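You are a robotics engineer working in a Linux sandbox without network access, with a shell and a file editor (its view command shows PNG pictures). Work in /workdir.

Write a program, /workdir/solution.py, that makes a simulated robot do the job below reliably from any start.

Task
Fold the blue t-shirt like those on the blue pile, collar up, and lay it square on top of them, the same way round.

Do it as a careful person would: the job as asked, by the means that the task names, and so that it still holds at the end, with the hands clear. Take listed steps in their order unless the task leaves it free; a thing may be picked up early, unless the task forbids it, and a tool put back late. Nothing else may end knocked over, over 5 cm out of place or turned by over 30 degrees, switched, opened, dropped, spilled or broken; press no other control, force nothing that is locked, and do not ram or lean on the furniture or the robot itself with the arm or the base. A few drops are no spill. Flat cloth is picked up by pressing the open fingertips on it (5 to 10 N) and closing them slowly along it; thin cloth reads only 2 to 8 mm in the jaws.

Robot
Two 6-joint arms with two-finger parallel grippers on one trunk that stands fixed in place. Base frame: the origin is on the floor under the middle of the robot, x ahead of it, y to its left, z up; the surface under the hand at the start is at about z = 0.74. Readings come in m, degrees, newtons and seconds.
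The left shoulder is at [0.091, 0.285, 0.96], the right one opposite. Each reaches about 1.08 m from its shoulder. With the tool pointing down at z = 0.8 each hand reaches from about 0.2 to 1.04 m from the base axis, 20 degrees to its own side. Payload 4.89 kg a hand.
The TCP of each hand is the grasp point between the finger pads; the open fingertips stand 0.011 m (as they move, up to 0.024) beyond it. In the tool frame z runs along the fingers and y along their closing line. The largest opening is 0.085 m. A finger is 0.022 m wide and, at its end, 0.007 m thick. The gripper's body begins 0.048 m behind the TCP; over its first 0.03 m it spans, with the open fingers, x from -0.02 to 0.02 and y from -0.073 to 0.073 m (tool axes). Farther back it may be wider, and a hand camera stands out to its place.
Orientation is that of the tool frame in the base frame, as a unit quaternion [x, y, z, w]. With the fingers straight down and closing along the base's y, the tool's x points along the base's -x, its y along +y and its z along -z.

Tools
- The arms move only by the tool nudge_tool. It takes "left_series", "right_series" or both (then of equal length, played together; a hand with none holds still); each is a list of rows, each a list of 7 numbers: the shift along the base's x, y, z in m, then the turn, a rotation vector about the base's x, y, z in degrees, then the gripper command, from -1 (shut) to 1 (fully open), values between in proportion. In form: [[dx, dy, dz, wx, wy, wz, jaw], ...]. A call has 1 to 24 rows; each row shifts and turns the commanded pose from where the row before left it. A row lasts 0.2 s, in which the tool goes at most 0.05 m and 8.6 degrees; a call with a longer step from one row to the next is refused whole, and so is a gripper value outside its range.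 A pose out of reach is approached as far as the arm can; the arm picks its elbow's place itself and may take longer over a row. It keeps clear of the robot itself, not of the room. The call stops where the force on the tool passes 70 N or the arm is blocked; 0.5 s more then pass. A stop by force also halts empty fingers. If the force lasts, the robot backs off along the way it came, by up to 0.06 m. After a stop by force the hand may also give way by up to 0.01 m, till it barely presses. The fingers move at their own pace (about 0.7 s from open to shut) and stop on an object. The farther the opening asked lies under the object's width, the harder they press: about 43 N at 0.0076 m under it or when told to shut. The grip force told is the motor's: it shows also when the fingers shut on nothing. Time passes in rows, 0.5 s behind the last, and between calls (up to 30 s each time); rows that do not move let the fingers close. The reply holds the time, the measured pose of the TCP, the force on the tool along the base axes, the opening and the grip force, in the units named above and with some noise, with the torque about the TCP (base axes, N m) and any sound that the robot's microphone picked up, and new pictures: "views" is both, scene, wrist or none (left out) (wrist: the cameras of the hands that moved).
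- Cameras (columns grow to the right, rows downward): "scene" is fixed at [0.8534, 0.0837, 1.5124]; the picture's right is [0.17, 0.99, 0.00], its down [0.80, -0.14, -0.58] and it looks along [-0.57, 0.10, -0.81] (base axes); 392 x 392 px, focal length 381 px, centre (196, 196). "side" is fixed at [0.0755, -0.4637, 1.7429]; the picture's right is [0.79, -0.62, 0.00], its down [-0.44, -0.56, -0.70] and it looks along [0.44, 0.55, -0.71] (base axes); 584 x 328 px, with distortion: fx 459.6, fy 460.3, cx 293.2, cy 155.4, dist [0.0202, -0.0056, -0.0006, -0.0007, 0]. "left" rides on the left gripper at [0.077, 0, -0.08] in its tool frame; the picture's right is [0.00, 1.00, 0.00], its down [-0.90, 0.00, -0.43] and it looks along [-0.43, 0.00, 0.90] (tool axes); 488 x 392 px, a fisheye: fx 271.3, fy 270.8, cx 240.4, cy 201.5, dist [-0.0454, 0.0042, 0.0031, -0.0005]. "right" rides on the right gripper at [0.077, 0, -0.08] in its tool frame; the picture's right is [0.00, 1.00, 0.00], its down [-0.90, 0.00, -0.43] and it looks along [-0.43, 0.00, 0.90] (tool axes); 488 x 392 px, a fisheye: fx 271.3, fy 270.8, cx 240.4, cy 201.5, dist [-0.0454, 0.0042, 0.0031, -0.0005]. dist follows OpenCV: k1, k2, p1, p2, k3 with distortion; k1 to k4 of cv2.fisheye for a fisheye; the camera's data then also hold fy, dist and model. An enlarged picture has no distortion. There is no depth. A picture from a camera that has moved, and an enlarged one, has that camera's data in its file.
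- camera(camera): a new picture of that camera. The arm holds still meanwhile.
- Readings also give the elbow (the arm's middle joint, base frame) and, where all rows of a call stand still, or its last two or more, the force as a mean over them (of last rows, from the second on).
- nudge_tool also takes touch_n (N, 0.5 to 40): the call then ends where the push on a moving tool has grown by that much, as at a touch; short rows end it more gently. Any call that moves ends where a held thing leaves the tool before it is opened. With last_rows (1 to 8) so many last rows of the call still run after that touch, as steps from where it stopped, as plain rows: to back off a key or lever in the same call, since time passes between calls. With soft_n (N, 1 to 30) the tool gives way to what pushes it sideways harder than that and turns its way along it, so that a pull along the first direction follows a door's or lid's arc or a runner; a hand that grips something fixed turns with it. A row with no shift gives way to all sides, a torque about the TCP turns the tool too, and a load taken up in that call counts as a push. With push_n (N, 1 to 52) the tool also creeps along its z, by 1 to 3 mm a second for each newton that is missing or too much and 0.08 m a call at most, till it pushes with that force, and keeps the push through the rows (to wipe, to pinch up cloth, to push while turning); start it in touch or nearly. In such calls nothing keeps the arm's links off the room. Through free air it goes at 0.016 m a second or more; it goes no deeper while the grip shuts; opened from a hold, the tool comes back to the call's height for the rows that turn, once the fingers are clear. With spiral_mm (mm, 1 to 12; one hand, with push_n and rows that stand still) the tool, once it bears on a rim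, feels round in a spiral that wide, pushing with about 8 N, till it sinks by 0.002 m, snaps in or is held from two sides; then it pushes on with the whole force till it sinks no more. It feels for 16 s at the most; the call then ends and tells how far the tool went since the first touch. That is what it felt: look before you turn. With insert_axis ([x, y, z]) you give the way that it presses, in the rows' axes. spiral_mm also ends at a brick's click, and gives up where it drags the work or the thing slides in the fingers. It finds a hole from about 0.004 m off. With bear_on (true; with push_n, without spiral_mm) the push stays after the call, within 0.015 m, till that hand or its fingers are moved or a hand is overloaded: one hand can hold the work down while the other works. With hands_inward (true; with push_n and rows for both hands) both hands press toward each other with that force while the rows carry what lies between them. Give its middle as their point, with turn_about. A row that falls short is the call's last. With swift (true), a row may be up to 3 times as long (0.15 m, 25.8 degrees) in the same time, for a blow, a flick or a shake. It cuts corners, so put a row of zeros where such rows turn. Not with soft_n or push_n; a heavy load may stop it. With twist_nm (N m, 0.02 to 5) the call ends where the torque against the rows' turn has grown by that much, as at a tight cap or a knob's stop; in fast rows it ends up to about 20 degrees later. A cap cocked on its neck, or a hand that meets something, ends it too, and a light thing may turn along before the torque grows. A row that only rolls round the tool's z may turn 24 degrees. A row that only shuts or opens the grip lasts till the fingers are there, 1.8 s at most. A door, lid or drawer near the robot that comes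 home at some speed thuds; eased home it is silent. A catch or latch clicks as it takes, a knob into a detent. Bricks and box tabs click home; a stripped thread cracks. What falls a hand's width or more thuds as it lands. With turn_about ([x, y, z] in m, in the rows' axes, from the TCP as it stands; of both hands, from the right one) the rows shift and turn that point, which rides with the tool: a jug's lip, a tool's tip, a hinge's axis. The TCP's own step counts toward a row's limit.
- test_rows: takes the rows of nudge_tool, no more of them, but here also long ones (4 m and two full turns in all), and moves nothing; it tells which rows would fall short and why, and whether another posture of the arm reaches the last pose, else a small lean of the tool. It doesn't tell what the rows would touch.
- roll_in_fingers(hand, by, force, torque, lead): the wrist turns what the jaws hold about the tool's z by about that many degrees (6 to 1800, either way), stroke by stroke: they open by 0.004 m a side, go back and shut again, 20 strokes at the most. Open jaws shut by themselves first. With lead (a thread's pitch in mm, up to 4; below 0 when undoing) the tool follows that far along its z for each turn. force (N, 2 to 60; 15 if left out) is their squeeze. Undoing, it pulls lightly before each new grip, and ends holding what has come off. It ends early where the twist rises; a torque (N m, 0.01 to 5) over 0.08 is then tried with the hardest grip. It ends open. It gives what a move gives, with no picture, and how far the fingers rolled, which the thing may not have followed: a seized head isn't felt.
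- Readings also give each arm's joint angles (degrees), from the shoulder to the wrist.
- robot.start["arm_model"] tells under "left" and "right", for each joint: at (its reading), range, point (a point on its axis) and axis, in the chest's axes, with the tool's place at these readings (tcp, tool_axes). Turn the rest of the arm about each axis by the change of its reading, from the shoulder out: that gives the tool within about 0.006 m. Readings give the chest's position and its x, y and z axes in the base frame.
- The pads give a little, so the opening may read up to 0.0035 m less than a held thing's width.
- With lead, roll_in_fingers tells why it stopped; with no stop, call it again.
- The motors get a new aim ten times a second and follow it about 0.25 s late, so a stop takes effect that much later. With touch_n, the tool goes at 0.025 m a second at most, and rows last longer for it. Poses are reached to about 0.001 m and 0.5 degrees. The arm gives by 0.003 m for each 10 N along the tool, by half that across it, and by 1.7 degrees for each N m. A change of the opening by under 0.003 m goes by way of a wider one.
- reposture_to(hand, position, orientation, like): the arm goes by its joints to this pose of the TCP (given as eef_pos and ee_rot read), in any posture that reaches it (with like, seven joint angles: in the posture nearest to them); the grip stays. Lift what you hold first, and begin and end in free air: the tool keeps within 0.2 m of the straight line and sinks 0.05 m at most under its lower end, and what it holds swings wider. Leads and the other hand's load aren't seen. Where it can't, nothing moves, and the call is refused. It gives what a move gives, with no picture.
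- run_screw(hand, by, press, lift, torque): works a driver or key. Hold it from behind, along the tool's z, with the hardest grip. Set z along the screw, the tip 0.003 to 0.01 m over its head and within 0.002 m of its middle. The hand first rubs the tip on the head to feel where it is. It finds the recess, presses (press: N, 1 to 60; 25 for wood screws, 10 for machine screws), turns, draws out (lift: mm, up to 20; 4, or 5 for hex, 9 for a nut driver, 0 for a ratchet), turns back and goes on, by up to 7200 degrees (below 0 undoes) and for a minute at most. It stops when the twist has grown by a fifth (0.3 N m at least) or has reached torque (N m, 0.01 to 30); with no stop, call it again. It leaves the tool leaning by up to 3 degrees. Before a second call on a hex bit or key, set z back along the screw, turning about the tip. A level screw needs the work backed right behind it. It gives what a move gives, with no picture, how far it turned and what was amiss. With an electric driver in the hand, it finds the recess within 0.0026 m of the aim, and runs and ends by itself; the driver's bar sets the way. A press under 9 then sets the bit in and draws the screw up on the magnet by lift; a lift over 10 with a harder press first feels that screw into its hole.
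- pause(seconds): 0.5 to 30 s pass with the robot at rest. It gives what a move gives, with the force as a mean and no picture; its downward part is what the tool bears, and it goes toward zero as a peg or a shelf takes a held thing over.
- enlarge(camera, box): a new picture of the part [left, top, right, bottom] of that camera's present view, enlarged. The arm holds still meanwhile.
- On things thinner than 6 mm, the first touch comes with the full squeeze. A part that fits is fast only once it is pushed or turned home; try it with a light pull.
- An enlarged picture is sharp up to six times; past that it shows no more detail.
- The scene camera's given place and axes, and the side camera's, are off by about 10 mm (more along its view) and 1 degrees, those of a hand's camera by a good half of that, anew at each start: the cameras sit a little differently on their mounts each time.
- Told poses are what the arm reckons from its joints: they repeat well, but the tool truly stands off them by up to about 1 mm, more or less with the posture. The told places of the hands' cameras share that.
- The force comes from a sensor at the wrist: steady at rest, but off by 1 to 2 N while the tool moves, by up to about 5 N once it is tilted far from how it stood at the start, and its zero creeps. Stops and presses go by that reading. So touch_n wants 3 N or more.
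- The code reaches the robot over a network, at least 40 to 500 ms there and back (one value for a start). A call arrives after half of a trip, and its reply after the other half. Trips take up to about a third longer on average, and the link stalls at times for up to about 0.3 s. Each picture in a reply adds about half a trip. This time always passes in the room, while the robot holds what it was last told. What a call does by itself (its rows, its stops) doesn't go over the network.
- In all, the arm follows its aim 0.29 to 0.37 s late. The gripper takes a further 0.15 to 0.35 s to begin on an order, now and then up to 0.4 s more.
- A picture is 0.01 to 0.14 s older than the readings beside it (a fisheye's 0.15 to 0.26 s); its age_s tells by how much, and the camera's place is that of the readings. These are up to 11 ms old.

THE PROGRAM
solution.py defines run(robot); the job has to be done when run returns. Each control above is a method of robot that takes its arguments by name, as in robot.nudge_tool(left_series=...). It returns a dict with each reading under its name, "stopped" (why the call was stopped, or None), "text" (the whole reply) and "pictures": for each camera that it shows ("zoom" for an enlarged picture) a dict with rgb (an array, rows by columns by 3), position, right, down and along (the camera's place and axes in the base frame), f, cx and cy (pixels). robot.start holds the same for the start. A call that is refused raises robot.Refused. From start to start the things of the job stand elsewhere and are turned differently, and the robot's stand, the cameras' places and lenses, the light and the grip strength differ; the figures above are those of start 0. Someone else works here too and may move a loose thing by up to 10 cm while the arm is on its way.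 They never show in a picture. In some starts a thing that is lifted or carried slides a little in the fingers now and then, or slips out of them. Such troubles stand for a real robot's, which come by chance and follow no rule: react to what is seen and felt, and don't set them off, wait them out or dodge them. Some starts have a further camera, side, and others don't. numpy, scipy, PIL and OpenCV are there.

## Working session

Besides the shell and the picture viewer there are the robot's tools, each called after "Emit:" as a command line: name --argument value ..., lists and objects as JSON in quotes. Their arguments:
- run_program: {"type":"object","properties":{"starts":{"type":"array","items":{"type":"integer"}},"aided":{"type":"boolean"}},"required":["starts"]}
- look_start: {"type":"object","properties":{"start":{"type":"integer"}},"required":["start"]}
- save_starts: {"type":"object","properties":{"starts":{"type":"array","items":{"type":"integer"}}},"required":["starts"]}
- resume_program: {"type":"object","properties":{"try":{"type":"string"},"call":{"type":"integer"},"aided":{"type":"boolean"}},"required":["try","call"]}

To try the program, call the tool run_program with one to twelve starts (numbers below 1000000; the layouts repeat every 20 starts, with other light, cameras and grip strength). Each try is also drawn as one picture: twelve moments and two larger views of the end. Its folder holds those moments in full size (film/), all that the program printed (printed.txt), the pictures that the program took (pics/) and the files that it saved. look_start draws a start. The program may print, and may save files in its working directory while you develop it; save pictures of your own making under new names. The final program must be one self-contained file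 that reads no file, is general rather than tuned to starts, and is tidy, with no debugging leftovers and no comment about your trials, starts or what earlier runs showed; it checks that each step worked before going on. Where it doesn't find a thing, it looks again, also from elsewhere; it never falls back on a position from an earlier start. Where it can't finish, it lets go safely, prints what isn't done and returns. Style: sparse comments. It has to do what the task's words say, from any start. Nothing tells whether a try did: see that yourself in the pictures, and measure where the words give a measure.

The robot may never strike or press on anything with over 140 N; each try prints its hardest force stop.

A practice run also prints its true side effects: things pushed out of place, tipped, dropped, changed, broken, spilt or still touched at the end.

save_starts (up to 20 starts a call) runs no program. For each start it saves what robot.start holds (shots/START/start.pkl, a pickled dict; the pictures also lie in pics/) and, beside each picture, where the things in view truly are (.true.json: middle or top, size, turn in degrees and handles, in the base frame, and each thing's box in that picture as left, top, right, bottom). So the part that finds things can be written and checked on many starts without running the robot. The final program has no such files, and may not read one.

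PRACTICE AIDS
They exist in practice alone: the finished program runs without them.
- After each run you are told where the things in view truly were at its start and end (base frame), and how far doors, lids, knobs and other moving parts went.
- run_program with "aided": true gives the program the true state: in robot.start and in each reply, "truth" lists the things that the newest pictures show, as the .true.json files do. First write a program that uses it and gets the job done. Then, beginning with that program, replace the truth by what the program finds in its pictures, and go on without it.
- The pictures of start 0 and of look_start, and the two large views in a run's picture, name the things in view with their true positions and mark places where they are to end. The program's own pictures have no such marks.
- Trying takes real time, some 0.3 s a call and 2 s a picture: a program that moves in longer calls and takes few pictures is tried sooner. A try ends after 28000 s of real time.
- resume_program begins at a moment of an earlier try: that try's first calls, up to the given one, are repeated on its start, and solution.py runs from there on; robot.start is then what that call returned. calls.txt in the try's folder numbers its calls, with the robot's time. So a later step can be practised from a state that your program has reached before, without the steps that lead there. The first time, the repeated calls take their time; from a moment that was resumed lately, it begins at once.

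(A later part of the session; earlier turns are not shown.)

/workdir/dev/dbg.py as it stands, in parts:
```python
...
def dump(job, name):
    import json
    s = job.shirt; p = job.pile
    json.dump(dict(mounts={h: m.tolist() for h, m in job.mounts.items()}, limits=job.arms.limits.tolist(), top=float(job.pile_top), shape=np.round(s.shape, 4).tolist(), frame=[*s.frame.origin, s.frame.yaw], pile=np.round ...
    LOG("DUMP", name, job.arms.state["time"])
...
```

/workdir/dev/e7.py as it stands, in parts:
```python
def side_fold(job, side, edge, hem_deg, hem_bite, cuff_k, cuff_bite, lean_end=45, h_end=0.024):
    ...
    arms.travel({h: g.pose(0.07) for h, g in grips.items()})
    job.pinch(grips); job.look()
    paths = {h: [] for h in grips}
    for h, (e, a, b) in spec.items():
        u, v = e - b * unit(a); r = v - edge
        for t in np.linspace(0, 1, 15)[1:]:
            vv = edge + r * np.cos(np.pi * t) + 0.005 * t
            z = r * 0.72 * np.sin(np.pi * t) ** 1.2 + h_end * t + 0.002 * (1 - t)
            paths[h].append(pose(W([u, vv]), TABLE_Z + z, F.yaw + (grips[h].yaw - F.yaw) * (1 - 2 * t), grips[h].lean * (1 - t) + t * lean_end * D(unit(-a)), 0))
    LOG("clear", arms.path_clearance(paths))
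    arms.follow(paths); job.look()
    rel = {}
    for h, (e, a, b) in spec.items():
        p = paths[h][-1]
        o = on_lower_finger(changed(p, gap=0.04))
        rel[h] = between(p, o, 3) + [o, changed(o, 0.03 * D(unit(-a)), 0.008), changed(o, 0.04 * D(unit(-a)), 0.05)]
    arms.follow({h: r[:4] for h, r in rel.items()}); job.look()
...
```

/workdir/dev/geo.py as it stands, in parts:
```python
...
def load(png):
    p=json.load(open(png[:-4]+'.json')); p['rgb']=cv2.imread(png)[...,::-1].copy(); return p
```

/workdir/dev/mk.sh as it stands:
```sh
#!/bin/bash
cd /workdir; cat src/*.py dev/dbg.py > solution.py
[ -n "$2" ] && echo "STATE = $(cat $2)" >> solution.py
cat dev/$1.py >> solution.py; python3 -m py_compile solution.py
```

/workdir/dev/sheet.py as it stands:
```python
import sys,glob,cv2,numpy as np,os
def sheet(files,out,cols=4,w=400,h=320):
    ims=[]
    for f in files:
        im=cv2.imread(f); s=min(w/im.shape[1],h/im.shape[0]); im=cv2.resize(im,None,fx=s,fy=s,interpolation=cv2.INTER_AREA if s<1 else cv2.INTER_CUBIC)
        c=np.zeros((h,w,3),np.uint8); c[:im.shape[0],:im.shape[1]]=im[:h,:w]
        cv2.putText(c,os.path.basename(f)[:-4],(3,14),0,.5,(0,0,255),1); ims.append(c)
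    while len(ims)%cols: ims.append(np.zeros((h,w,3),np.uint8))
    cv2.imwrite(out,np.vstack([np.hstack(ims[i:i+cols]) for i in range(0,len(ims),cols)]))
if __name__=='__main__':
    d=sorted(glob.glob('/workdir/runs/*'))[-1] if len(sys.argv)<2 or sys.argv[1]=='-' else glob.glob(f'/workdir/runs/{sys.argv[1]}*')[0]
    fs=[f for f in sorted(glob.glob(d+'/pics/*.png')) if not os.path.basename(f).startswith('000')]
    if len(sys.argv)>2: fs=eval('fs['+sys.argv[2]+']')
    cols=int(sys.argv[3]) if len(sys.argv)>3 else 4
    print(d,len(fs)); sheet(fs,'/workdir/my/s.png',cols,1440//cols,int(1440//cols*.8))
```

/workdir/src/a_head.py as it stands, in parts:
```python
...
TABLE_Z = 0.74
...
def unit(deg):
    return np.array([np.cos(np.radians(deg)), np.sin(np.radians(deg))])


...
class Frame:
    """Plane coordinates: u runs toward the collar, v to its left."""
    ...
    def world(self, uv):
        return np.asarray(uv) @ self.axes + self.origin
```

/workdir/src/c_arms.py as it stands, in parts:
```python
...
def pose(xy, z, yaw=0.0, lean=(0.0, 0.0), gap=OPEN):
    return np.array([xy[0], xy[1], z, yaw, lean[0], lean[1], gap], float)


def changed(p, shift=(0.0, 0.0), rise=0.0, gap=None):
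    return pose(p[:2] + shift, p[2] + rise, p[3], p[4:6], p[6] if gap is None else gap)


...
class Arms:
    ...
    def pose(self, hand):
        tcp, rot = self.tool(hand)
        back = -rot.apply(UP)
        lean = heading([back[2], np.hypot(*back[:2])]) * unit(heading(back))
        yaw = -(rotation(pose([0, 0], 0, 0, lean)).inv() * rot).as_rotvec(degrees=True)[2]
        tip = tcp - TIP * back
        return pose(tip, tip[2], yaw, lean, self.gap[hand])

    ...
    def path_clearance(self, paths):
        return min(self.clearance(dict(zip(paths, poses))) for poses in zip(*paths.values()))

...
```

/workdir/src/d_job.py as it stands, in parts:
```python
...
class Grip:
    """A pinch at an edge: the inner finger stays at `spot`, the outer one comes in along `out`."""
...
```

```bash
cd /workdir; cat runs/008_start0/log.txt; python3 dev/sheet.py - "6:"
```

```text
[2.3|2] n7 l:[0.419, 0.34, 1.12][0, 8, -3] F0.2 g85.0/0 r:[0.42, -0.12, 1.12][0, 8, -5] F0.2 g85.0/0 
   TRUTH {'corners': [[0.319, 0.309, 0.742], [0.314, -0.024, 0.742], [0.659, -0.115, 0.743], [0.666, 0.39, 0.743]], 'top_z': 0.748, 'own_corners': [[0.314, -0.024, 0.742], [0.319, 0.309, 0.742], [0.666, 0.39, 0.743], [0.659, -0.115, 0.743]], 'lies_open': 1.0, 'neck': [0.751, 0.136, 0.742]}
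[7.1|8] n13 l:[0.56, 0.271, 1.04][-75, 0, 0] F0.2 g85.0/0 r:[0.561, -0.12, 1.04][75, 0, 0] F-0.4 g85.0/0 
   TRUTH {'corners': [[0.319, 0.309, 0.742], [0.314, -0.024, 0.742], [0.659, -0.115, 0.743], [0.666, 0.39, 0.743]], 'top_z': 0.748, 'own_corners': [[0.314, -0.024, 0.742], [0.319, 0.309, 0.742], [0.666, 0.39, 0.743], [0.659, -0.115, 0.743]], 'lies_open': 1.0, 'neck': [0.751, 0.136, 0.742]}
[12.2|12] n14 l:[0.62, 0.22, 1.0][0, 25, -12] F-0.1 g85.0/0 r:[0.62, -0.04, 1.0][0, 25, -12] F2.1 g85.0/0 
   TRUTH {'corners': [[0.319, 0.309, 0.742], [0.314, -0.024, 0.742], [0.659, -0.115, 0.743], [0.666, 0.39, 0.743]], 'top_z': 0.748, 'own_corners': [[0.314, -0.024, 0.742], [0.319, 0.309, 0.742], [0.666, 0.39, 0.743], [0.659, -0.115, 0.743]], 'lies_open': 1.0, 'neck': [0.751, 0.136, 0.742]}
[18.4|19] n10 l:[0.513, 0.516, 0.972][0, 18, -5] F0.9 g85.0/0 r:[0.45, -0.18, 1.02][0, 0, 0] F-1.1 g85.0/0 
   TRUTH {'corners': [[0.319, 0.309, 0.742], [0.314, -0.024, 0.742], [0.659, -0.115, 0.743], [0.666, 0.39, 0.743]], 'top_z': 0.748, 'own_corners': [[0.314, -0.024, 0.742], [0.319, 0.309, 0.742], [0.666, 0.39, 0.743], [0.659, -0.115, 0.743]], 'lies_open': 1.0, 'neck': [0.751, 0.136, 0.742]}
mounts {'left': [4.641, -6.451, -8.686, -1.05, 0.575, 10.833], 'right': [-6.939, -8.256, 7.292, -4.87, -5.764, 1.376]} limits [0.982 0.686] top 0.772 c[0.494, 0.494] yaw2.1 L0.215 W0.180 taper0.009 fill0.99 over0.005
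shirt [0.317, 0.141] -0.899999999999999 0.4487094916946616 0.1659223374633374 {1: (array([0.33948661, 0.25637236]), array([0.25228284, 0.20499628])), -1: (array([0.33756141, 0.2577213 ]), array([0.25066099, 0.20107929]))}
DUMP s0 18.4
[24.8|23] n20 l:[0.649, -0.111, 0.81][6, 0, -2] F0.0 g47.2/0 r:[0.323, -0.013, 0.81][-36, -1, -1] F-0.7 g52.3/0 
[26.2|24] n2 r:[0.322, -0.013, 0.747][-36, -1, -1] F-0.3 g52.3/0 l:[0.649, -0.111, 0.747][6, 0, -2] F0.9 g47.2/0 
[28.3|29] n5P r:[0.322, -0.014, 0.738][-36, -1, -2] F2.6 g52.3/1 l:[0.649, -0.111, 0.739][6, 0, -2] F8.4 g47.6/1 
[30.3|37] n5P r:[0.322, -0.013, 0.738][-36, -1, -2] F7.2 g52.6/2 l:[0.649, -0.111, 0.739][6, 0, -2] F6.6 g47.6/1 
[32.8|46] n7P r:[0.337, 0.008, 0.742][-36, -1, -1] F7.5 g2.7/16 l:[0.647, -0.088, 0.743][6, 0, -2] F6.4 g2.3/39 
   TRUTH {'corners': [[0.317, 0.304, 0.742], [0.358, -0.019, 0.75], [0.673, -0.086, 0.741], [0.665, 0.385, 0.742]], 'top_z': 0.759, 'own_corners': [[0.338, 0.007, 0.744], [0.317, 0.304, 0.742], [0.665, 0.385, 0.742], [0.655, -0.087, 0.745]], 'lies_open': 1.0, 'neck': [0.749, 0.131, 0.742]}
clear 0.003312081863214085
[37.8|69] n14 r:[0.338, 0.085, 0.761][34, -25, 37] F0.4 g2.7/16 l:[0.65, 0.171, 0.761][-8, 6, 44] F-1.1 g2.3/39 
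   TRUTH {'corners': [[0.317, 0.304, 0.742], [0.316, 0.049, 0.752], [0.744, 0.049, 0.745], [0.665, 0.385, 0.742]], 'top_z': 0.774, 'own_corners': [[0.34, 0.087, 0.763], [0.317, 0.304, 0.742], [0.665, 0.385, 0.742], [0.659, 0.173, 0.763]], 'lies_open': 0.78, 'neck': [0.749, 0.131, 0.742]}
[40.8|83] n4 r:[0.347, 0.072, 0.777][34, -25, 37] F-0.5 g40.6/0 l:[0.648, 0.154, 0.777][-8, 6, 45] F-1.2 g40.6/0 
   TRUTH {'corners': [[0.317, 0.304, 0.742], [0.315, 0.044, 0.748], [0.744, 0.049, 0.744], [0.665, 0.385, 0.742]], 'top_z': 0.78, 'own_corners': [[0.337, 0.089, 0.78], [0.317, 0.304, 0.742], [0.665, 0.385, 0.742], [0.65, 0.173, 0.778]], 'lies_open': 0.79, 'neck': [0.749, 0.131, 0.742]}
[43.2|91] n5 r:[0.341, 0.082, 0.78][34, -25, 37] F0.6 g40.6/0 l:[0.65, 0.168, 0.781][-8, 6, 45] F-0.3 g40.6/0  right hand out of reach, approached as far as the arm can: row 1 (row 1: the arm would meet the other arm; short by 0.004 m and 0.0 degrees)
/workdir/runs/008_start0 7
```

View /workdir/my/s.png

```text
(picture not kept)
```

View /workdir/runs/008_start0/film.png

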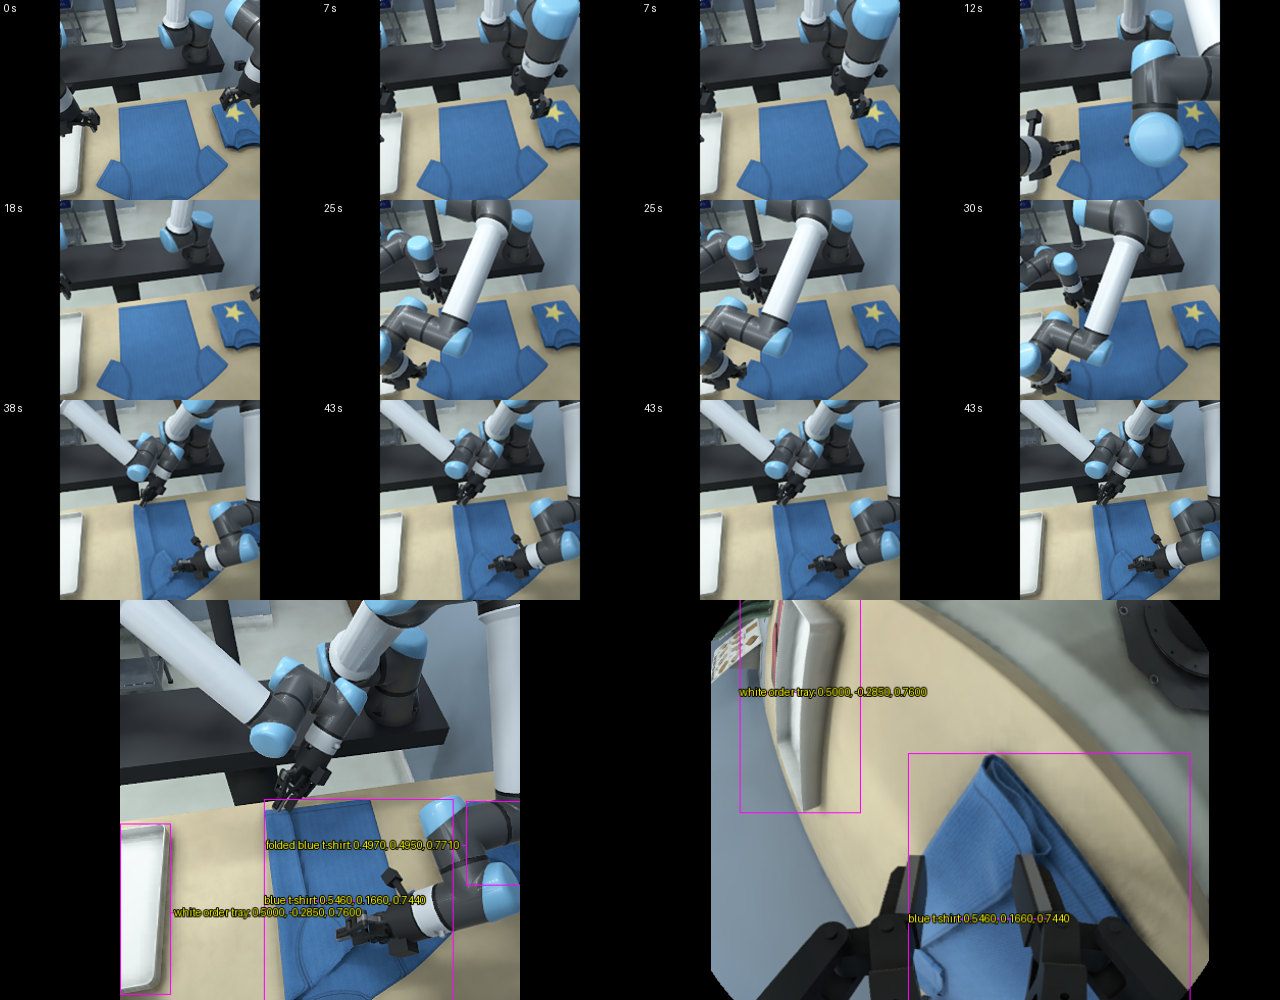

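```bash
cd /workdir && python3 - <<'E'
s=open('dev/e7.py').read()
s=s.replace("t * lean_end * D(unit(-a)), 0))","t * lean_end * D(unit(-a)) * (0.7 if h == 'right' and side < 0 else 1), 0))")
open('dev/e7.py','w').write(s)
E
bash dev/mk.sh e7
```

```text
(no output)
```

Emit:
run_program --starts '[0,1]' --aided true

```text
start 0: the program crashed; ended at 67 s after 41 calls; force stops 0; side effects: kid tee is still touched; picture: runs/009_start0/film.png
truly, at the start (base frame, m): blue t-shirt middle [0.548, 0.139, 0.742], its own corners (two of the hem, then the upper outer ends) [[0.314, -0.024, 0.742], [0.319, 0.309, 0.742], [0.666, 0.39, 0.743], [0.659, -0.115, 0.743]], the middle of its top edge [0.751, 0.136, 0.742], 100% lying open; folded blue t-shirt middle [0.497, 0.495, 0.771], turned -88.0 degrees; folded blue t-shirt middle [0.507, 0.5, 0.75], turned -91.0 degrees; white order tray middle [0.5, -0.285, 0.76], turned -90.0 degrees
truly, at the end (base frame, m): blue t-shirt middle [0.543, 0.134, 0.747], its own corners (two of the hem, then the upper outer ends) [[0.322, 0.1, 0.754], [0.321, 0.16, 0.753], [0.646, 0.081, 0.782], [0.648, 0.184, 0.754]], the middle of its top edge [0.745, 0.133, 0.742], 52% lying open; folded blue t-shirt middle [0.497, 0.495, 0.771], turned -88.0 degrees; folded blue t-shirt middle [0.507, 0.5, 0.75], turned -91.0 degrees; white order tray middle [0.5, -0.285, 0.76], turned -90.0 degrees
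Traceback (most recent call last):
  File "solution.py", line 698, in run
    m = side_fold(job, 1, 0.092, 0, 0.028, 0.5, 0.022)
  File "solution.py", line 686, in side_fold
    arms.follow({h: r[4:] for h, r in rel.items()}, 0.02)
    ~~~~~~~~~~~^^^^^^^^^^^^^^^^^^^^^^^^^^^^^^^^^^^^^^^^^^
  File "solution.py", line 483, in follow
    raise Stopped(f"the {hand} hand fell short of its goal")
<run_path>.Stopped: the right hand fell short of its goal

start 1: the program crashed; ended at 56 s after 44 calls; force stops 0; side effects: kid tee is still touched; picture: runs/009_start1/film.png
truly, at the start (base frame, m): blue t-shirt middle [0.607, 0.122, 0.742], its own corners (two of the hem, then the upper outer ends) [[0.376, -0.046, 0.742], [0.375, 0.287, 0.742], [0.721, 0.375, 0.743], [0.723, -0.13, 0.743]], the middle of its top edge [0.81, 0.123, 0.742], 100% lying open; folded blue t-shirt middle [0.454, 0.545, 0.771], turned -88.0 degrees; white order tray middle [0.5, -0.285, 0.76], turned -90.0 degrees; folded blue t-shirt middle [0.464, 0.55, 0.75], turned -91.0 degrees
truly, at the end (base frame, m): blue t-shirt middle [0.601, 0.122, 0.747], its own corners (two of the hem, then the upper outer ends) [[0.383, 0.08, 0.755], [0.377, 0.159, 0.75], [0.708, 0.065, 0.774], [0.703, 0.176, 0.756]], the middle of its top edge [0.802, 0.127, 0.742], 53% lying open; white order tray middle [0.5, -0.285, 0.76], turned -90.0 degrees; folded blue t-shirt middle [0.454, 0.545, 0.771], turned -88.0 degrees; folded blue t-shirt middle [0.464, 0.55, 0.75], turned -91.0 degrees
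Traceback (most recent call last):
  File "solution.py", line 698, in run
    m = side_fold(job, 1, 0.092, 0, 0.028, 0.5, 0.022)
  File "solution.py", line 686, in side_fold
    arms.follow({h: r[4:] for h, r in rel.items()}, 0.02)
    ~~~~~~~~~~~^^^^^^^^^^^^^^^^^^^^^^^^^^^^^^^^^^^^^^^^^^
  File "solution.py", line 483, in follow
    raise Stopped(f"the {hand} hand fell short of its goal")
<run_path>.Stopped: the right hand fell short of its goal
```

```bash
cd /workdir; for s in 0 1; do grep -v TRUTH runs/009_start$s/log.txt | tail -n +4 | cut -c1-330; done; python3 dev/sheet.py 009_start0 "11:"
```

```text
[18.7|21] n10 l:[0.513, 0.516, 0.972][0, 18, -5] F0.6 g85.0/0 r:[0.45, -0.179, 1.02][0, 0, 0] F-0.9 g85.0/0 
mounts {'left': [4.705, -6.546, -9.219, -1.192, 0.4, 10.857], 'right': [-6.738, -7.978, 7.039, -5.005, -5.686, 1.519]} limits [0.982 0.686] top 0.772 c[0.494, 0.494] yaw2.8 L0.215 W0.181 taper0.010 fill0.99 over0.006
shirt [0.317, 0.141] -0.9999999999999991 0.4486355334351603 0.16587536809525572 {1: (array([0.33905618, 0.25671752]), array([0.2519422 , 0.20518933])), -1: (array([0.33802824, 0.25737872]), array([0.251064  , 0.20288815]))}
DUMP s0 18.7
[24.5|27] n20 l:[0.649, -0.111, 0.81][7, 0, -2] F0.2 g47.2/0 r:[0.322, -0.014, 0.811][-36, -1, -2] F0.0 g52.3/0 
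[25.9|29] n2 r:[0.321, -0.014, 0.747][-36, -1, -2] F-0.3 g52.3/0 l:[0.649, -0.111, 0.747][7, 0, -2] F0.8 g47.2/0 
[27.9|38] n5P r:[0.322, -0.014, 0.738][-36, -1, -2] F4.9 g52.6/1 l:[0.649, -0.111, 0.739][7, 0, -2] F6.0 g47.6/1 
[30.3|53] n7P r:[0.336, 0.008, 0.742][-36, -1, -2] F5.1 g2.7/8 l:[0.647, -0.088, 0.743][7, 0, -2] F6.3 g2.7/27 
clear 0.023027175126067424
[35.5|84] n14 r:[0.339, 0.084, 0.762][34, -17, 26] F-0.2 g2.7/7 l:[0.65, 0.17, 0.761][-9, 7, 44] F-0.4 g2.7/26 
[38.5|101] n4 r:[0.348, 0.07, 0.772][34, -18, 26] F-1.2 g40.6/0 l:[0.648, 0.154, 0.777][-9, 7, 44] F-1.2 g40.6/0 
[41.7|116] n5 r:[0.326, 0.103, 0.823][34, -18, 26] F-1.0 g40.6/0 l:[0.654, 0.193, 0.827][-9, 7, 44] F-1.4 g40.6/0 
[44.7|118] n10 l:[0.52, 0.252, 1.08][0, 8, 0] F0.2 g84.6/0 r:[0.521, 0.022, 1.08][0, 8, 0] F-0.3 g85.0/0 
misfit 0.0020117859983122205 [0.315, 0.134] -1.135970986119328 reach [0.094, 0.093, 0.091, 0.087, 0.088] [0.166, 0.166, 0.166, 0.256, 0.201]
[50.3|123] n13 l:[0.617, 0.355, 0.811][29, -1, 1] F0.9 g34.3/0 r:[0.342, 0.292, 0.81][-1, 0, 2] F0.0 g40.2/0 
[51.8|125] n2 r:[0.343, 0.291, 0.747][-1, 0, 2] F-0.2 g40.2/0 l:[0.617, 0.354, 0.747][30, -1, 2] F0.5 g34.3/0 
[53.8|131] n5P r:[0.343, 0.291, 0.739][-1, 0, 2] F8.2 g40.6/1 l:[0.618, 0.354, 0.741][30, -1, 2] F7.5 g34.7/1 
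[56.2|145] n7P r:[0.343, 0.273, 0.742][-1, 0, 2] F6.4 g2.7/43 l:[0.626, 0.339, 0.743][30, -1, 2] F5.2 g3.1/43 
clear -0.012557509774887808
[61.5|182] n14 r:[0.34, 0.183, 0.76][-1, -1, -45] F1.0 g2.7/43 l:[0.621, 0.105, 0.762][-32, -24, -38] F0.9 g2.7/43 
[64.5|201] n4 r:[0.341, 0.2, 0.777][-1, -1, -45] F0.0 g40.6/0 l:[0.63, 0.118, 0.778][-32, -24, -38] F0.8 g39.8/0 
[67.1|215] n5 r:[0.34, 0.17, 0.785][-1, -1, -45] F0.7 g40.6/0 l:[0.619, 0.102, 0.781][-32, -24, -38] F0.5 g39.8/0  left hand out of reach, approached as far as the arm can: row 2 (row 2: the arm would meet the other arm; short by 0.012 m and 0.0 degrees)
[15.0|19] n13 l:[0.468, 0.59, 0.974][0, 18, -5] F-0.2 g85.2/0 r:[0.45, -0.181, 1.02][0, 0, 0] F-0.3 g85.2/0 
[16.7|22] n4 l:[0.469, 0.535, 0.974][0, 18, -5] F-1.1 g85.2/0 r:[0.45, -0.179, 1.02][0, 0, 0] F-0.3 g85.2/0 
mounts {'left': [7.336, -3.276, -0.488, 0.485, -4.958, 0.086], 'right': [-1.478, -0.566, 6.594, -0.407, -1.381, -6.185]} limits [0.978 0.712] top 0.774 c[0.449, 0.547] yaw2.8 L0.215 W0.180 taper0.012 fill0.99 over0.006
shirt [0.374, 0.121] 0.40000000000000213 0.44971686214298545 0.1660075527162441 {1: (array([0.33986977, 0.25652523]), array([0.25350884, 0.20512689])), -1: (array([0.34029527, 0.25549021]), array([0.25066049, 0.20286317]))}
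DUMP s0 16.7
[22.5|27] n21 l:[0.714, -0.12, 0.81][10, 0, -2] F-0.8 g47.2/0 r:[0.382, -0.033, 0.81][-35, -1, -1] F0.7 g52.4/0 
[23.6|30] n2 r:[0.383, -0.034, 0.748][-35, -1, -2] F-0.1 g52.4/0 l:[0.714, -0.12, 0.747][10, 0, -2] F-0.3 g47.2/0 
[25.3|38] n5P r:[0.383, -0.034, 0.738][-35, -1, -2] F3.5 g52.4/0 l:[0.714, -0.121, 0.738][10, 0, -2] F8.1 g48.0/2 
[27.0|48] n5P r:[0.383, -0.034, 0.738][-35, -1, -2] F5.4 g52.8/1 l:[0.714, -0.121, 0.738][10, 0, -2] F6.8 g47.6/1 
[29.1|60] n7P r:[0.398, -0.012, 0.742][-34, -2, -2] F8.1 g3.2/13 l:[0.711, -0.098, 0.742][10, 0, -2] F7.1 g3.2/35 
clear 0.05769871695489049
[32.9|82] n14 r:[0.398, 0.066, 0.762][35, -18, 26] F-1.7 g2.8/12 l:[0.707, 0.157, 0.761][-9, 7, 44] F1.6 g2.8/35 
[34.7|92] n4 r:[0.408, 0.051, 0.773][35, -18, 26] F-2.5 g40.4/0 l:[0.706, 0.14, 0.776][-9, 7, 44] F2.1 g40.0/0 
[36.7|100] n5 r:[0.384, 0.083, 0.822][35, -18, 25] F-2.7 g40.4/0 l:[0.712, 0.18, 0.827][-9, 7, 45] F2.0 g40.0/0 
[39.4|102] n10 l:[0.579, 0.238, 1.08][0, 8, 0] F-1.5 g85.2/0 r:[0.579, 0.008, 1.081][0, 8, 0] F-0.6 g85.2/0 
misfit 0.0019176275542307352 [0.372, 0.117] 0.3564897880107443 reach [0.094, 0.093, 0.09, 0.088, 0.087] [0.166, 0.165, 0.167, 0.256, 0.2]
[43.3|109] n13 l:[0.67, 0.345, 0.81][31, -1, 1] F-0.4 g34.4/0 r:[0.396, 0.275, 0.81][0, 0, 2] F0.4 g40.0/0 
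[44.4|111] n2 r:[0.397, 0.276, 0.746][0, 0, 2] F0.1 g40.0/0 l:[0.669, 0.345, 0.747][31, -1, 2] F-0.3 g34.4/0 
[46.1|118] n5P r:[0.397, 0.276, 0.74][0, 0, 2] F6.6 g40.4/1 l:[0.67, 0.345, 0.74][31, -1, 2] F7.0 g34.8/0 
[48.2|129] n7P r:[0.397, 0.256, 0.742][0, 0, 2] F4.6 g2.4/35 l:[0.679, 0.331, 0.742][31, -1, 2] F6.6 g2.4/35 
clear -0.012470884707866996
[52.1|154] n14 r:[0.396, 0.168, 0.76][0, 0, -45] F3.2 g2.4/35 l:[0.68, 0.096, 0.761][-30, -23, -39] F-5.2 g2.4/34 
[54.0|166] n4 r:[0.396, 0.183, 0.777][0, 0, -45] F1.8 g40.4/0 l:[0.688, 0.11, 0.777][-30, -23, -39] F-4.7 g40.4/0 
[55.6|176] n5 r:[0.397, 0.154, 0.785][0, 0, -46] F2.7 g40.4/0 l:[0.679, 0.092, 0.782][-31, -23, -39] F-4.7 g40.4/0  left hand out of reach, approached as far as the arm can: row 2 (row 2: the arm would meet the other arm; short by 0.012 m and 0.0 degrees)
/workdir/runs/009_start0 11
```

View /workdir/my/s.png

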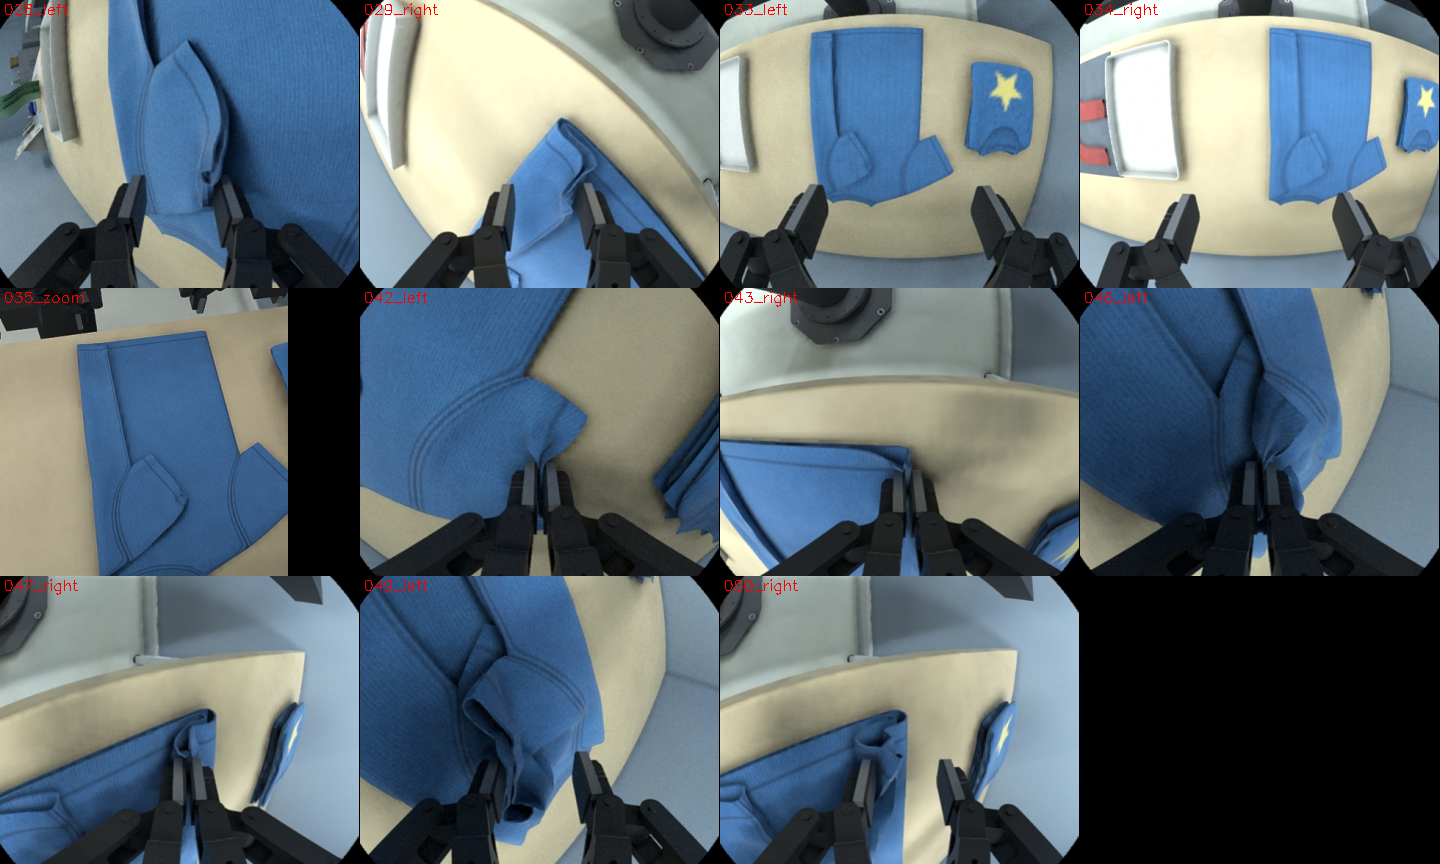

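```bash
cd /workdir && cat dev/tv.py; ls shots/0 shots/0/pics; python3 - <<'E'
import json,glob,numpy as np
L={}
for n in range(20):
    T={}
    for f in glob.glob(f'shots/{n}/pics/*.true.json'):
        d=json.load(open(f)); d=d if isinstance(d,list) else d.get('things',d)
        for t in d:
            k=t['name']+(str(t['centre'][2]) if 'folded blue' in t['name'] else ''); T[k]=t
    s=T['blue t-shirt']; c=np.array(s['own_corners'])[:,:2]; hem=c[:2].mean(0); d=c[1]-c[0]; yaw=np.degrees(np.arctan2(-d[0],d[1]))
    p=max([t for k,t in T.items() if 'folded blue' in k],key=lambda t:t['centre'][2]); tr=T.get('white order tray')
    L[n]=dict(hem=hem.tolist(),yaw=yaw,pile=p['centre'][:2],pyaw=(p.get('yaw_deg',p.get('turn',0))+45)%90-45,tray=tr['centre'][:2])
    print(n,hem.round(3),round(yaw,1),'tips',c[2],c[3],'pile',p['centre'],L[n]['pyaw'],'tray',tr['centre'][:2],[k for k in T if 'blue' not in k and 'tray' not in k])
print(p)
json.dump(L,open('dev/layouts.json','w'))
E
```

```text
import sys,time,glob
sys.path.insert(0,'/workdir/dev')
import geo
for f in sorted(glob.glob('/workdir/src/*.py')): exec(open(f).read())

def mkview(h,pic,M):
    pic['position']=np.array(pic['position'])
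    A=np.array([pic[k] for k in ('right','down','along')]).T
    T=np.array([[0,1,0],[-.9025,0,-.4307],[-.4307,0,.9025]]).T
    R=Rot.from_matrix(A@T.T)
    return View(h,pic,(pic['position']-R.apply([.0772,0,-.0798]),R),M)
shots/0:
pics
start.pkl

shots/0/pics:
000_left.json
000_left.png
000_left.true.json
000_right.json
000_right.png
000_right.true.json
000_scene.json
000_scene.png
000_scene.true.json
000_side.json
000_side.png
000_side.true.json
0 [0.316 0.142] -0.9 tips [0.666 0.39 ] [ 0.659 -0.115] pile [0.497, 0.495, 0.771] 0 tray [0.5, -0.285] []
1 [0.376 0.12 ] 0.2 tips [0.721 0.375] [ 0.723 -0.13 ] pile [0.454, 0.545, 0.771] 0 tray [0.5, -0.285] []
2 [0.202 0.024] 1.9 tips [0.541 0.287] [ 0.557 -0.217] pile [0.353, 0.444, 0.771] 0 tray [0.4, -0.385] []
3 [0.361 0.047] 2.4 tips [0.696 0.314] [ 0.718 -0.19 ] pile [0.571, 0.452, 0.771] 0 tray [0.5, -0.335] []
4 [ 0.271 -0.006] 6.2 tips [0.588 0.283] [ 0.643 -0.219] pile [0.484, 0.4, 0.771] 0 tray [0.4, -0.385] []
5 [0.271 0.041] 5.5 tips [0.591 0.326] [ 0.64  -0.177] pile [0.442, 0.458, 0.771] 0 tray [0.4, -0.335] []
6 [0.296 0.018] 3.1 tips [0.628 0.289] [ 0.654 -0.215] pile [0.398, 0.418, 0.771] 0 tray [0.45, -0.385] []
7 [0.258 0.022] -2.2 tips [0.615 0.26 ] [ 0.594 -0.244] pile [0.537, 0.415, 0.771] 0 tray [0.45, -0.385] []
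8 [0.268 0.004] -0.2 tips [0.614 0.255] [ 0.614 -0.25 ] pile [0.455, 0.395, 0.771] 0 tray [0.45, -0.385] []
9 [ 0.331 -0.003] 3.4 tips [0.661 0.27 ] [ 0.693 -0.233] pile [0.471, 0.42, 0.771] 0 tray [0.45, -0.385] []
10 [0.188 0.024] -0.9 tips [0.539 0.271] [ 0.531 -0.234] pile [0.377, 0.427, 0.771] 0 tray [0.4, -0.385] []
11 [0.29  0.042] -1.5 tips [0.642 0.286] [ 0.629 -0.218] pile [0.401, 0.429, 0.771] 0 tray [0.45, -0.385] []
12 [0.388 0.118] 2.9 tips [0.721 0.387] [ 0.747 -0.117] pile [0.617, 0.508, 0.771] 0 tray [0.55, -0.285] []
13 [0.248 0.036] 0.5 tips [0.592 0.29 ] [ 0.597 -0.214] pile [0.52, 0.424, 0.771] 0 tray [0.45, -0.385] []
14 [0.312 0.006] 2.8 tips [0.646 0.275] [ 0.67  -0.229] pile [0.382, 0.373, 0.771] 0 tray [0.45, -0.385] []
15 [0.244 0.108] 0.9 tips [0.587 0.365] [ 0.595 -0.139] pile [0.344, 0.5, 0.771] 0 tray [0.4, -0.285] []
16 [ 0.259 -0.009] 4.5 tips [0.585 0.269] [ 0.624 -0.234] pile [0.512, 0.444, 0.771] 0 tray [0.45, -0.385] []
17 [0.2   0.036] -2.4 tips [0.556 0.273] [ 0.535 -0.231] pile [0.497, 0.395, 0.771] 0 tray [0.4, -0.385] []
18 [0.33  0.026] 0.9 tips [0.673 0.283] [ 0.681 -0.221] pile [0.432, 0.392, 0.771] 0 tray [0.45, -0.385] []
19 [0.344 0.12 ] 2.2 tips [0.681 0.385] [ 0.701 -0.12 ] pile [0.508, 0.496, 0.771] 0 tray [0.5, -0.285] []
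{'name': 'folded blue t-shirt', 'centre': [0.508, 0.496, 0.771], 'size': [0.189, 0.229, 0.021], 'yaw': -95.0, 'tilt': 0, 'foot_top_z': [0.761, 0.782], 'box': [285, 24, 431, 185]}
```

```bash
cd /workdir && cat > dev/lay.py <<'E'
import json,glob,numpy as np
L={}
for n in range(20):
    T={}
    for f in glob.glob(f'/workdir/shots/{n}/pics/*.true.json'):
        d=json.load(open(f)); d=d if isinstance(d,list) else d.get('things',d)
        for t in d:
            k=t['name']+(str(t['centre'][2]) if 'folded blue' in t['name'] else ''); T[k]=t
    s=T['blue t-shirt']; c=np.array(s['own_corners'])[:,:2]; hem=c[:2].mean(0); d=c[1]-c[0]; yaw=np.degrees(np.arctan2(-d[0],d[1]))
    ps=sorted([t for k,t in T.items() if 'folded blue' in k],key=lambda t:-t['centre'][2]); p=ps[0]; tr=T.get('white order tray')
    L[n]=dict(hem=hem,yaw=yaw,pile=np.array(p['centre'][:2]),pyaw=p['yaw']+90,tray=np.array(tr['centre'][:2]),tsize=tr['size'],tips=c[2:],ps=ps)
def boxdist(P,c,yaw,l,w):
    a=np.radians(yaw); q=(P-c)@np.array([[np.cos(a),-np.sin(a)],[np.sin(a),np.cos(a)]]); return np.linalg.norm(np.maximum(abs(q)-[l/2,w/2],0))
if __name__=='__main__':
    for n,l in L.items():
        print(n,l['pyaw'],len(l['ps']),'tip-pile %.3f'%min(boxdist(l['tips'][0],np.array(p['centre'][:2]),p['yaw']+90,.229,.189) for p in l['ps']),'tip-tray %.3f'%boxdist(l['tips'][1],l['tray'],0,l['tsize'][1],l['tsize'][0]), 'dy pile-shirt %.3f'%(l['pile'][1]-l['hem'][1]-0.3*np.sin(np.radians(l['yaw']))))
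E
python3 dev/lay.py
cat > dev/t1.py <<'E'
exec(open('/workdir/dev/tv.py').read())
from lay import L
class R: start={}
arms=Arms(R)
for n,l in L.items():
    F=Frame(l['hem'],l['yaw']); arms.limits=np.array([l['tray'][0]+.48,.59 if l['tray'][1]<-.36 else .64 if l['tray'][1]<-.3 else .69])
    out=[]
    for side in (-1,1):
      for lean_end,k in ((0,0),(20,0),(32,0),(32,1),(45,0)):
        m=np.array([1,side]); W=lambda uv:F.world(np.array(uv)*m); D=lambda uv:(np.array(uv)*m)@F.axes
        spec={"right":(np.array([0,.166]),125,.04),"left":(np.array([.34,.256]),82,.035)}
        grips={h:Grip(W(e),D(unit(a)),b,0) for h,(e,a,b) in spec.items()}
        paths={h:[g.pose(.12),g.pose(.06),g.pose(0)] for h,g in grips.items()}
        for h,(e,a,b) in spec.items():
            u,v=e-b*unit(a); r=v-.09
            for t in np.linspace(0,1,8)[1:]:
                paths[h].append(pose(W([u,.09+r*np.cos(np.pi*t)]),TABLE_Z+r*.72*np.sin(np.pi*t)**1.2+.024*t,F.yaw+(grips[h].yaw-F.yaw)*(1-2*t),t*lean_end*D(unit(-a if k else -90)),0))
            o=paths[h][-1]; paths[h]+=[changed(o,.02*D(unit(-a)),.02),changed(o,.03*D(unit(-a)),.06)]
        out.append(arms.path_clearance(paths))
    print(n,(np.array(out)*1000).round().astype(int).reshape(2,-1).tolist())
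E
python3 dev/t1.py
```

```text
0 2.0 2 tip-pile 0.048 tip-tray 0.065 dy pile-shirt 0.357
1 2.0 2 tip-pile 0.164 tip-tray 0.073 dy pile-shirt 0.424
2 6.0 2 tip-pile 0.097 tip-tray 0.063 dy pile-shirt 0.411
3 8.0 2 tip-pile 0.060 tip-tray 0.062 dy pile-shirt 0.392
4 11.0 2 tip-pile 0.040 tip-tray 0.095 dy pile-shirt 0.373
5 15.0 2 tip-pile 0.072 tip-tray 0.088 dy pile-shirt 0.388
6 -8.0 2 tip-pile 0.124 tip-tray 0.073 dy pile-shirt 0.384
7 -15.0 2 tip-pile 0.032 tip-tray 0.036 dy pile-shirt 0.405
8 -6.0 2 tip-pile 0.056 tip-tray 0.030 dy pile-shirt 0.392
9 4.0 2 tip-pile 0.089 tip-tray 0.087 dy pile-shirt 0.405
10 7.0 2 tip-pile 0.084 tip-tray 0.046 dy pile-shirt 0.408
11 11.0 2 tip-pile 0.130 tip-tray 0.063 dy pile-shirt 0.395
12 -12.0 2 tip-pile 0.007 tip-tray 0.069 dy pile-shirt 0.375
13 12.0 2 tip-pile 0.052 tip-tray 0.066 dy pile-shirt 0.386
14 8.0 2 tip-pile 0.133 tip-tray 0.071 dy pile-shirt 0.352
15 2.0 2 tip-pile 0.126 tip-tray 0.048 dy pile-shirt 0.388
16 1.0 2 tip-pile 0.081 tip-tray 0.046 dy pile-shirt 0.430
17 20.0 2 tip-pile 0.040 tip-tray 0.049 dy pile-shirt 0.372
18 -17.0 2 tip-pile 0.141 tip-tray 0.085 dy pile-shirt 0.362
19 -5.0 2 tip-pile 0.061 tip-tray 0.068 dy pile-shirt 0.365
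0 [[66, 64, 34, -16, 8], [16, 16, 16, 16, 16]]
1 [[58, 58, 58, 20, 40], [45, 45, 45, 36, 45]]
2 [[-3, -3, -3, -21, -12], [-9, -9, -9, -21, -9]]
3 [[79, 79, 79, 61, 71], [72, 76, 76, 44, -1000]]
4 [[40, 40, 40, 31, 40], [22, 22, 22, 22, 22]]
5 [[38, 38, 38, 30, 37], [23, 23, 23, 23, 23]]
6 [[55, 55, 55, 45, 55], [45, 45, 45, 42, 45]]
7 [[20, 20, 20, 20, 20], [25, 25, 25, 23, 25]]
8 [[27, 27, 27, 26, 27], [28, 28, 28, 26, 28]]
9 [[-1000, -1000, -1000, -1000, -1000], [75, 75, 75, 66, -1000]]
10 [[-9, -9, -12, -22, -19], [-9, -9, -13, -22, -20]]
11 [[42, 42, 42, 38, 42], [47, 47, 47, 40, 47]]
12 [[61, 61, 61, 28, 45], [49, 49, 49, 36, 49]]
13 [[17, 17, 17, 17, 17], [16, 16, 16, 16, 16]]
14 [[68, 68, 68, 57, 68], [59, 59, 59, 54, 59]]
15 [[16, 16, 16, -23, -8], [-3, -3, -3, -3, -3]]
16 [[28, 28, 28, 24, 28], [18, 18, 18, 18, 18]]
17 [[-9, -9, -9, -22, -10], [-4, -4, -5, -22, -14]]
18 [[82, 82, 82, 65, 75], [76, 76, 76, 58, 61]]
19 [[72, 72, 56, 12, 27], [37, 37, 37, 37, 37]]
```

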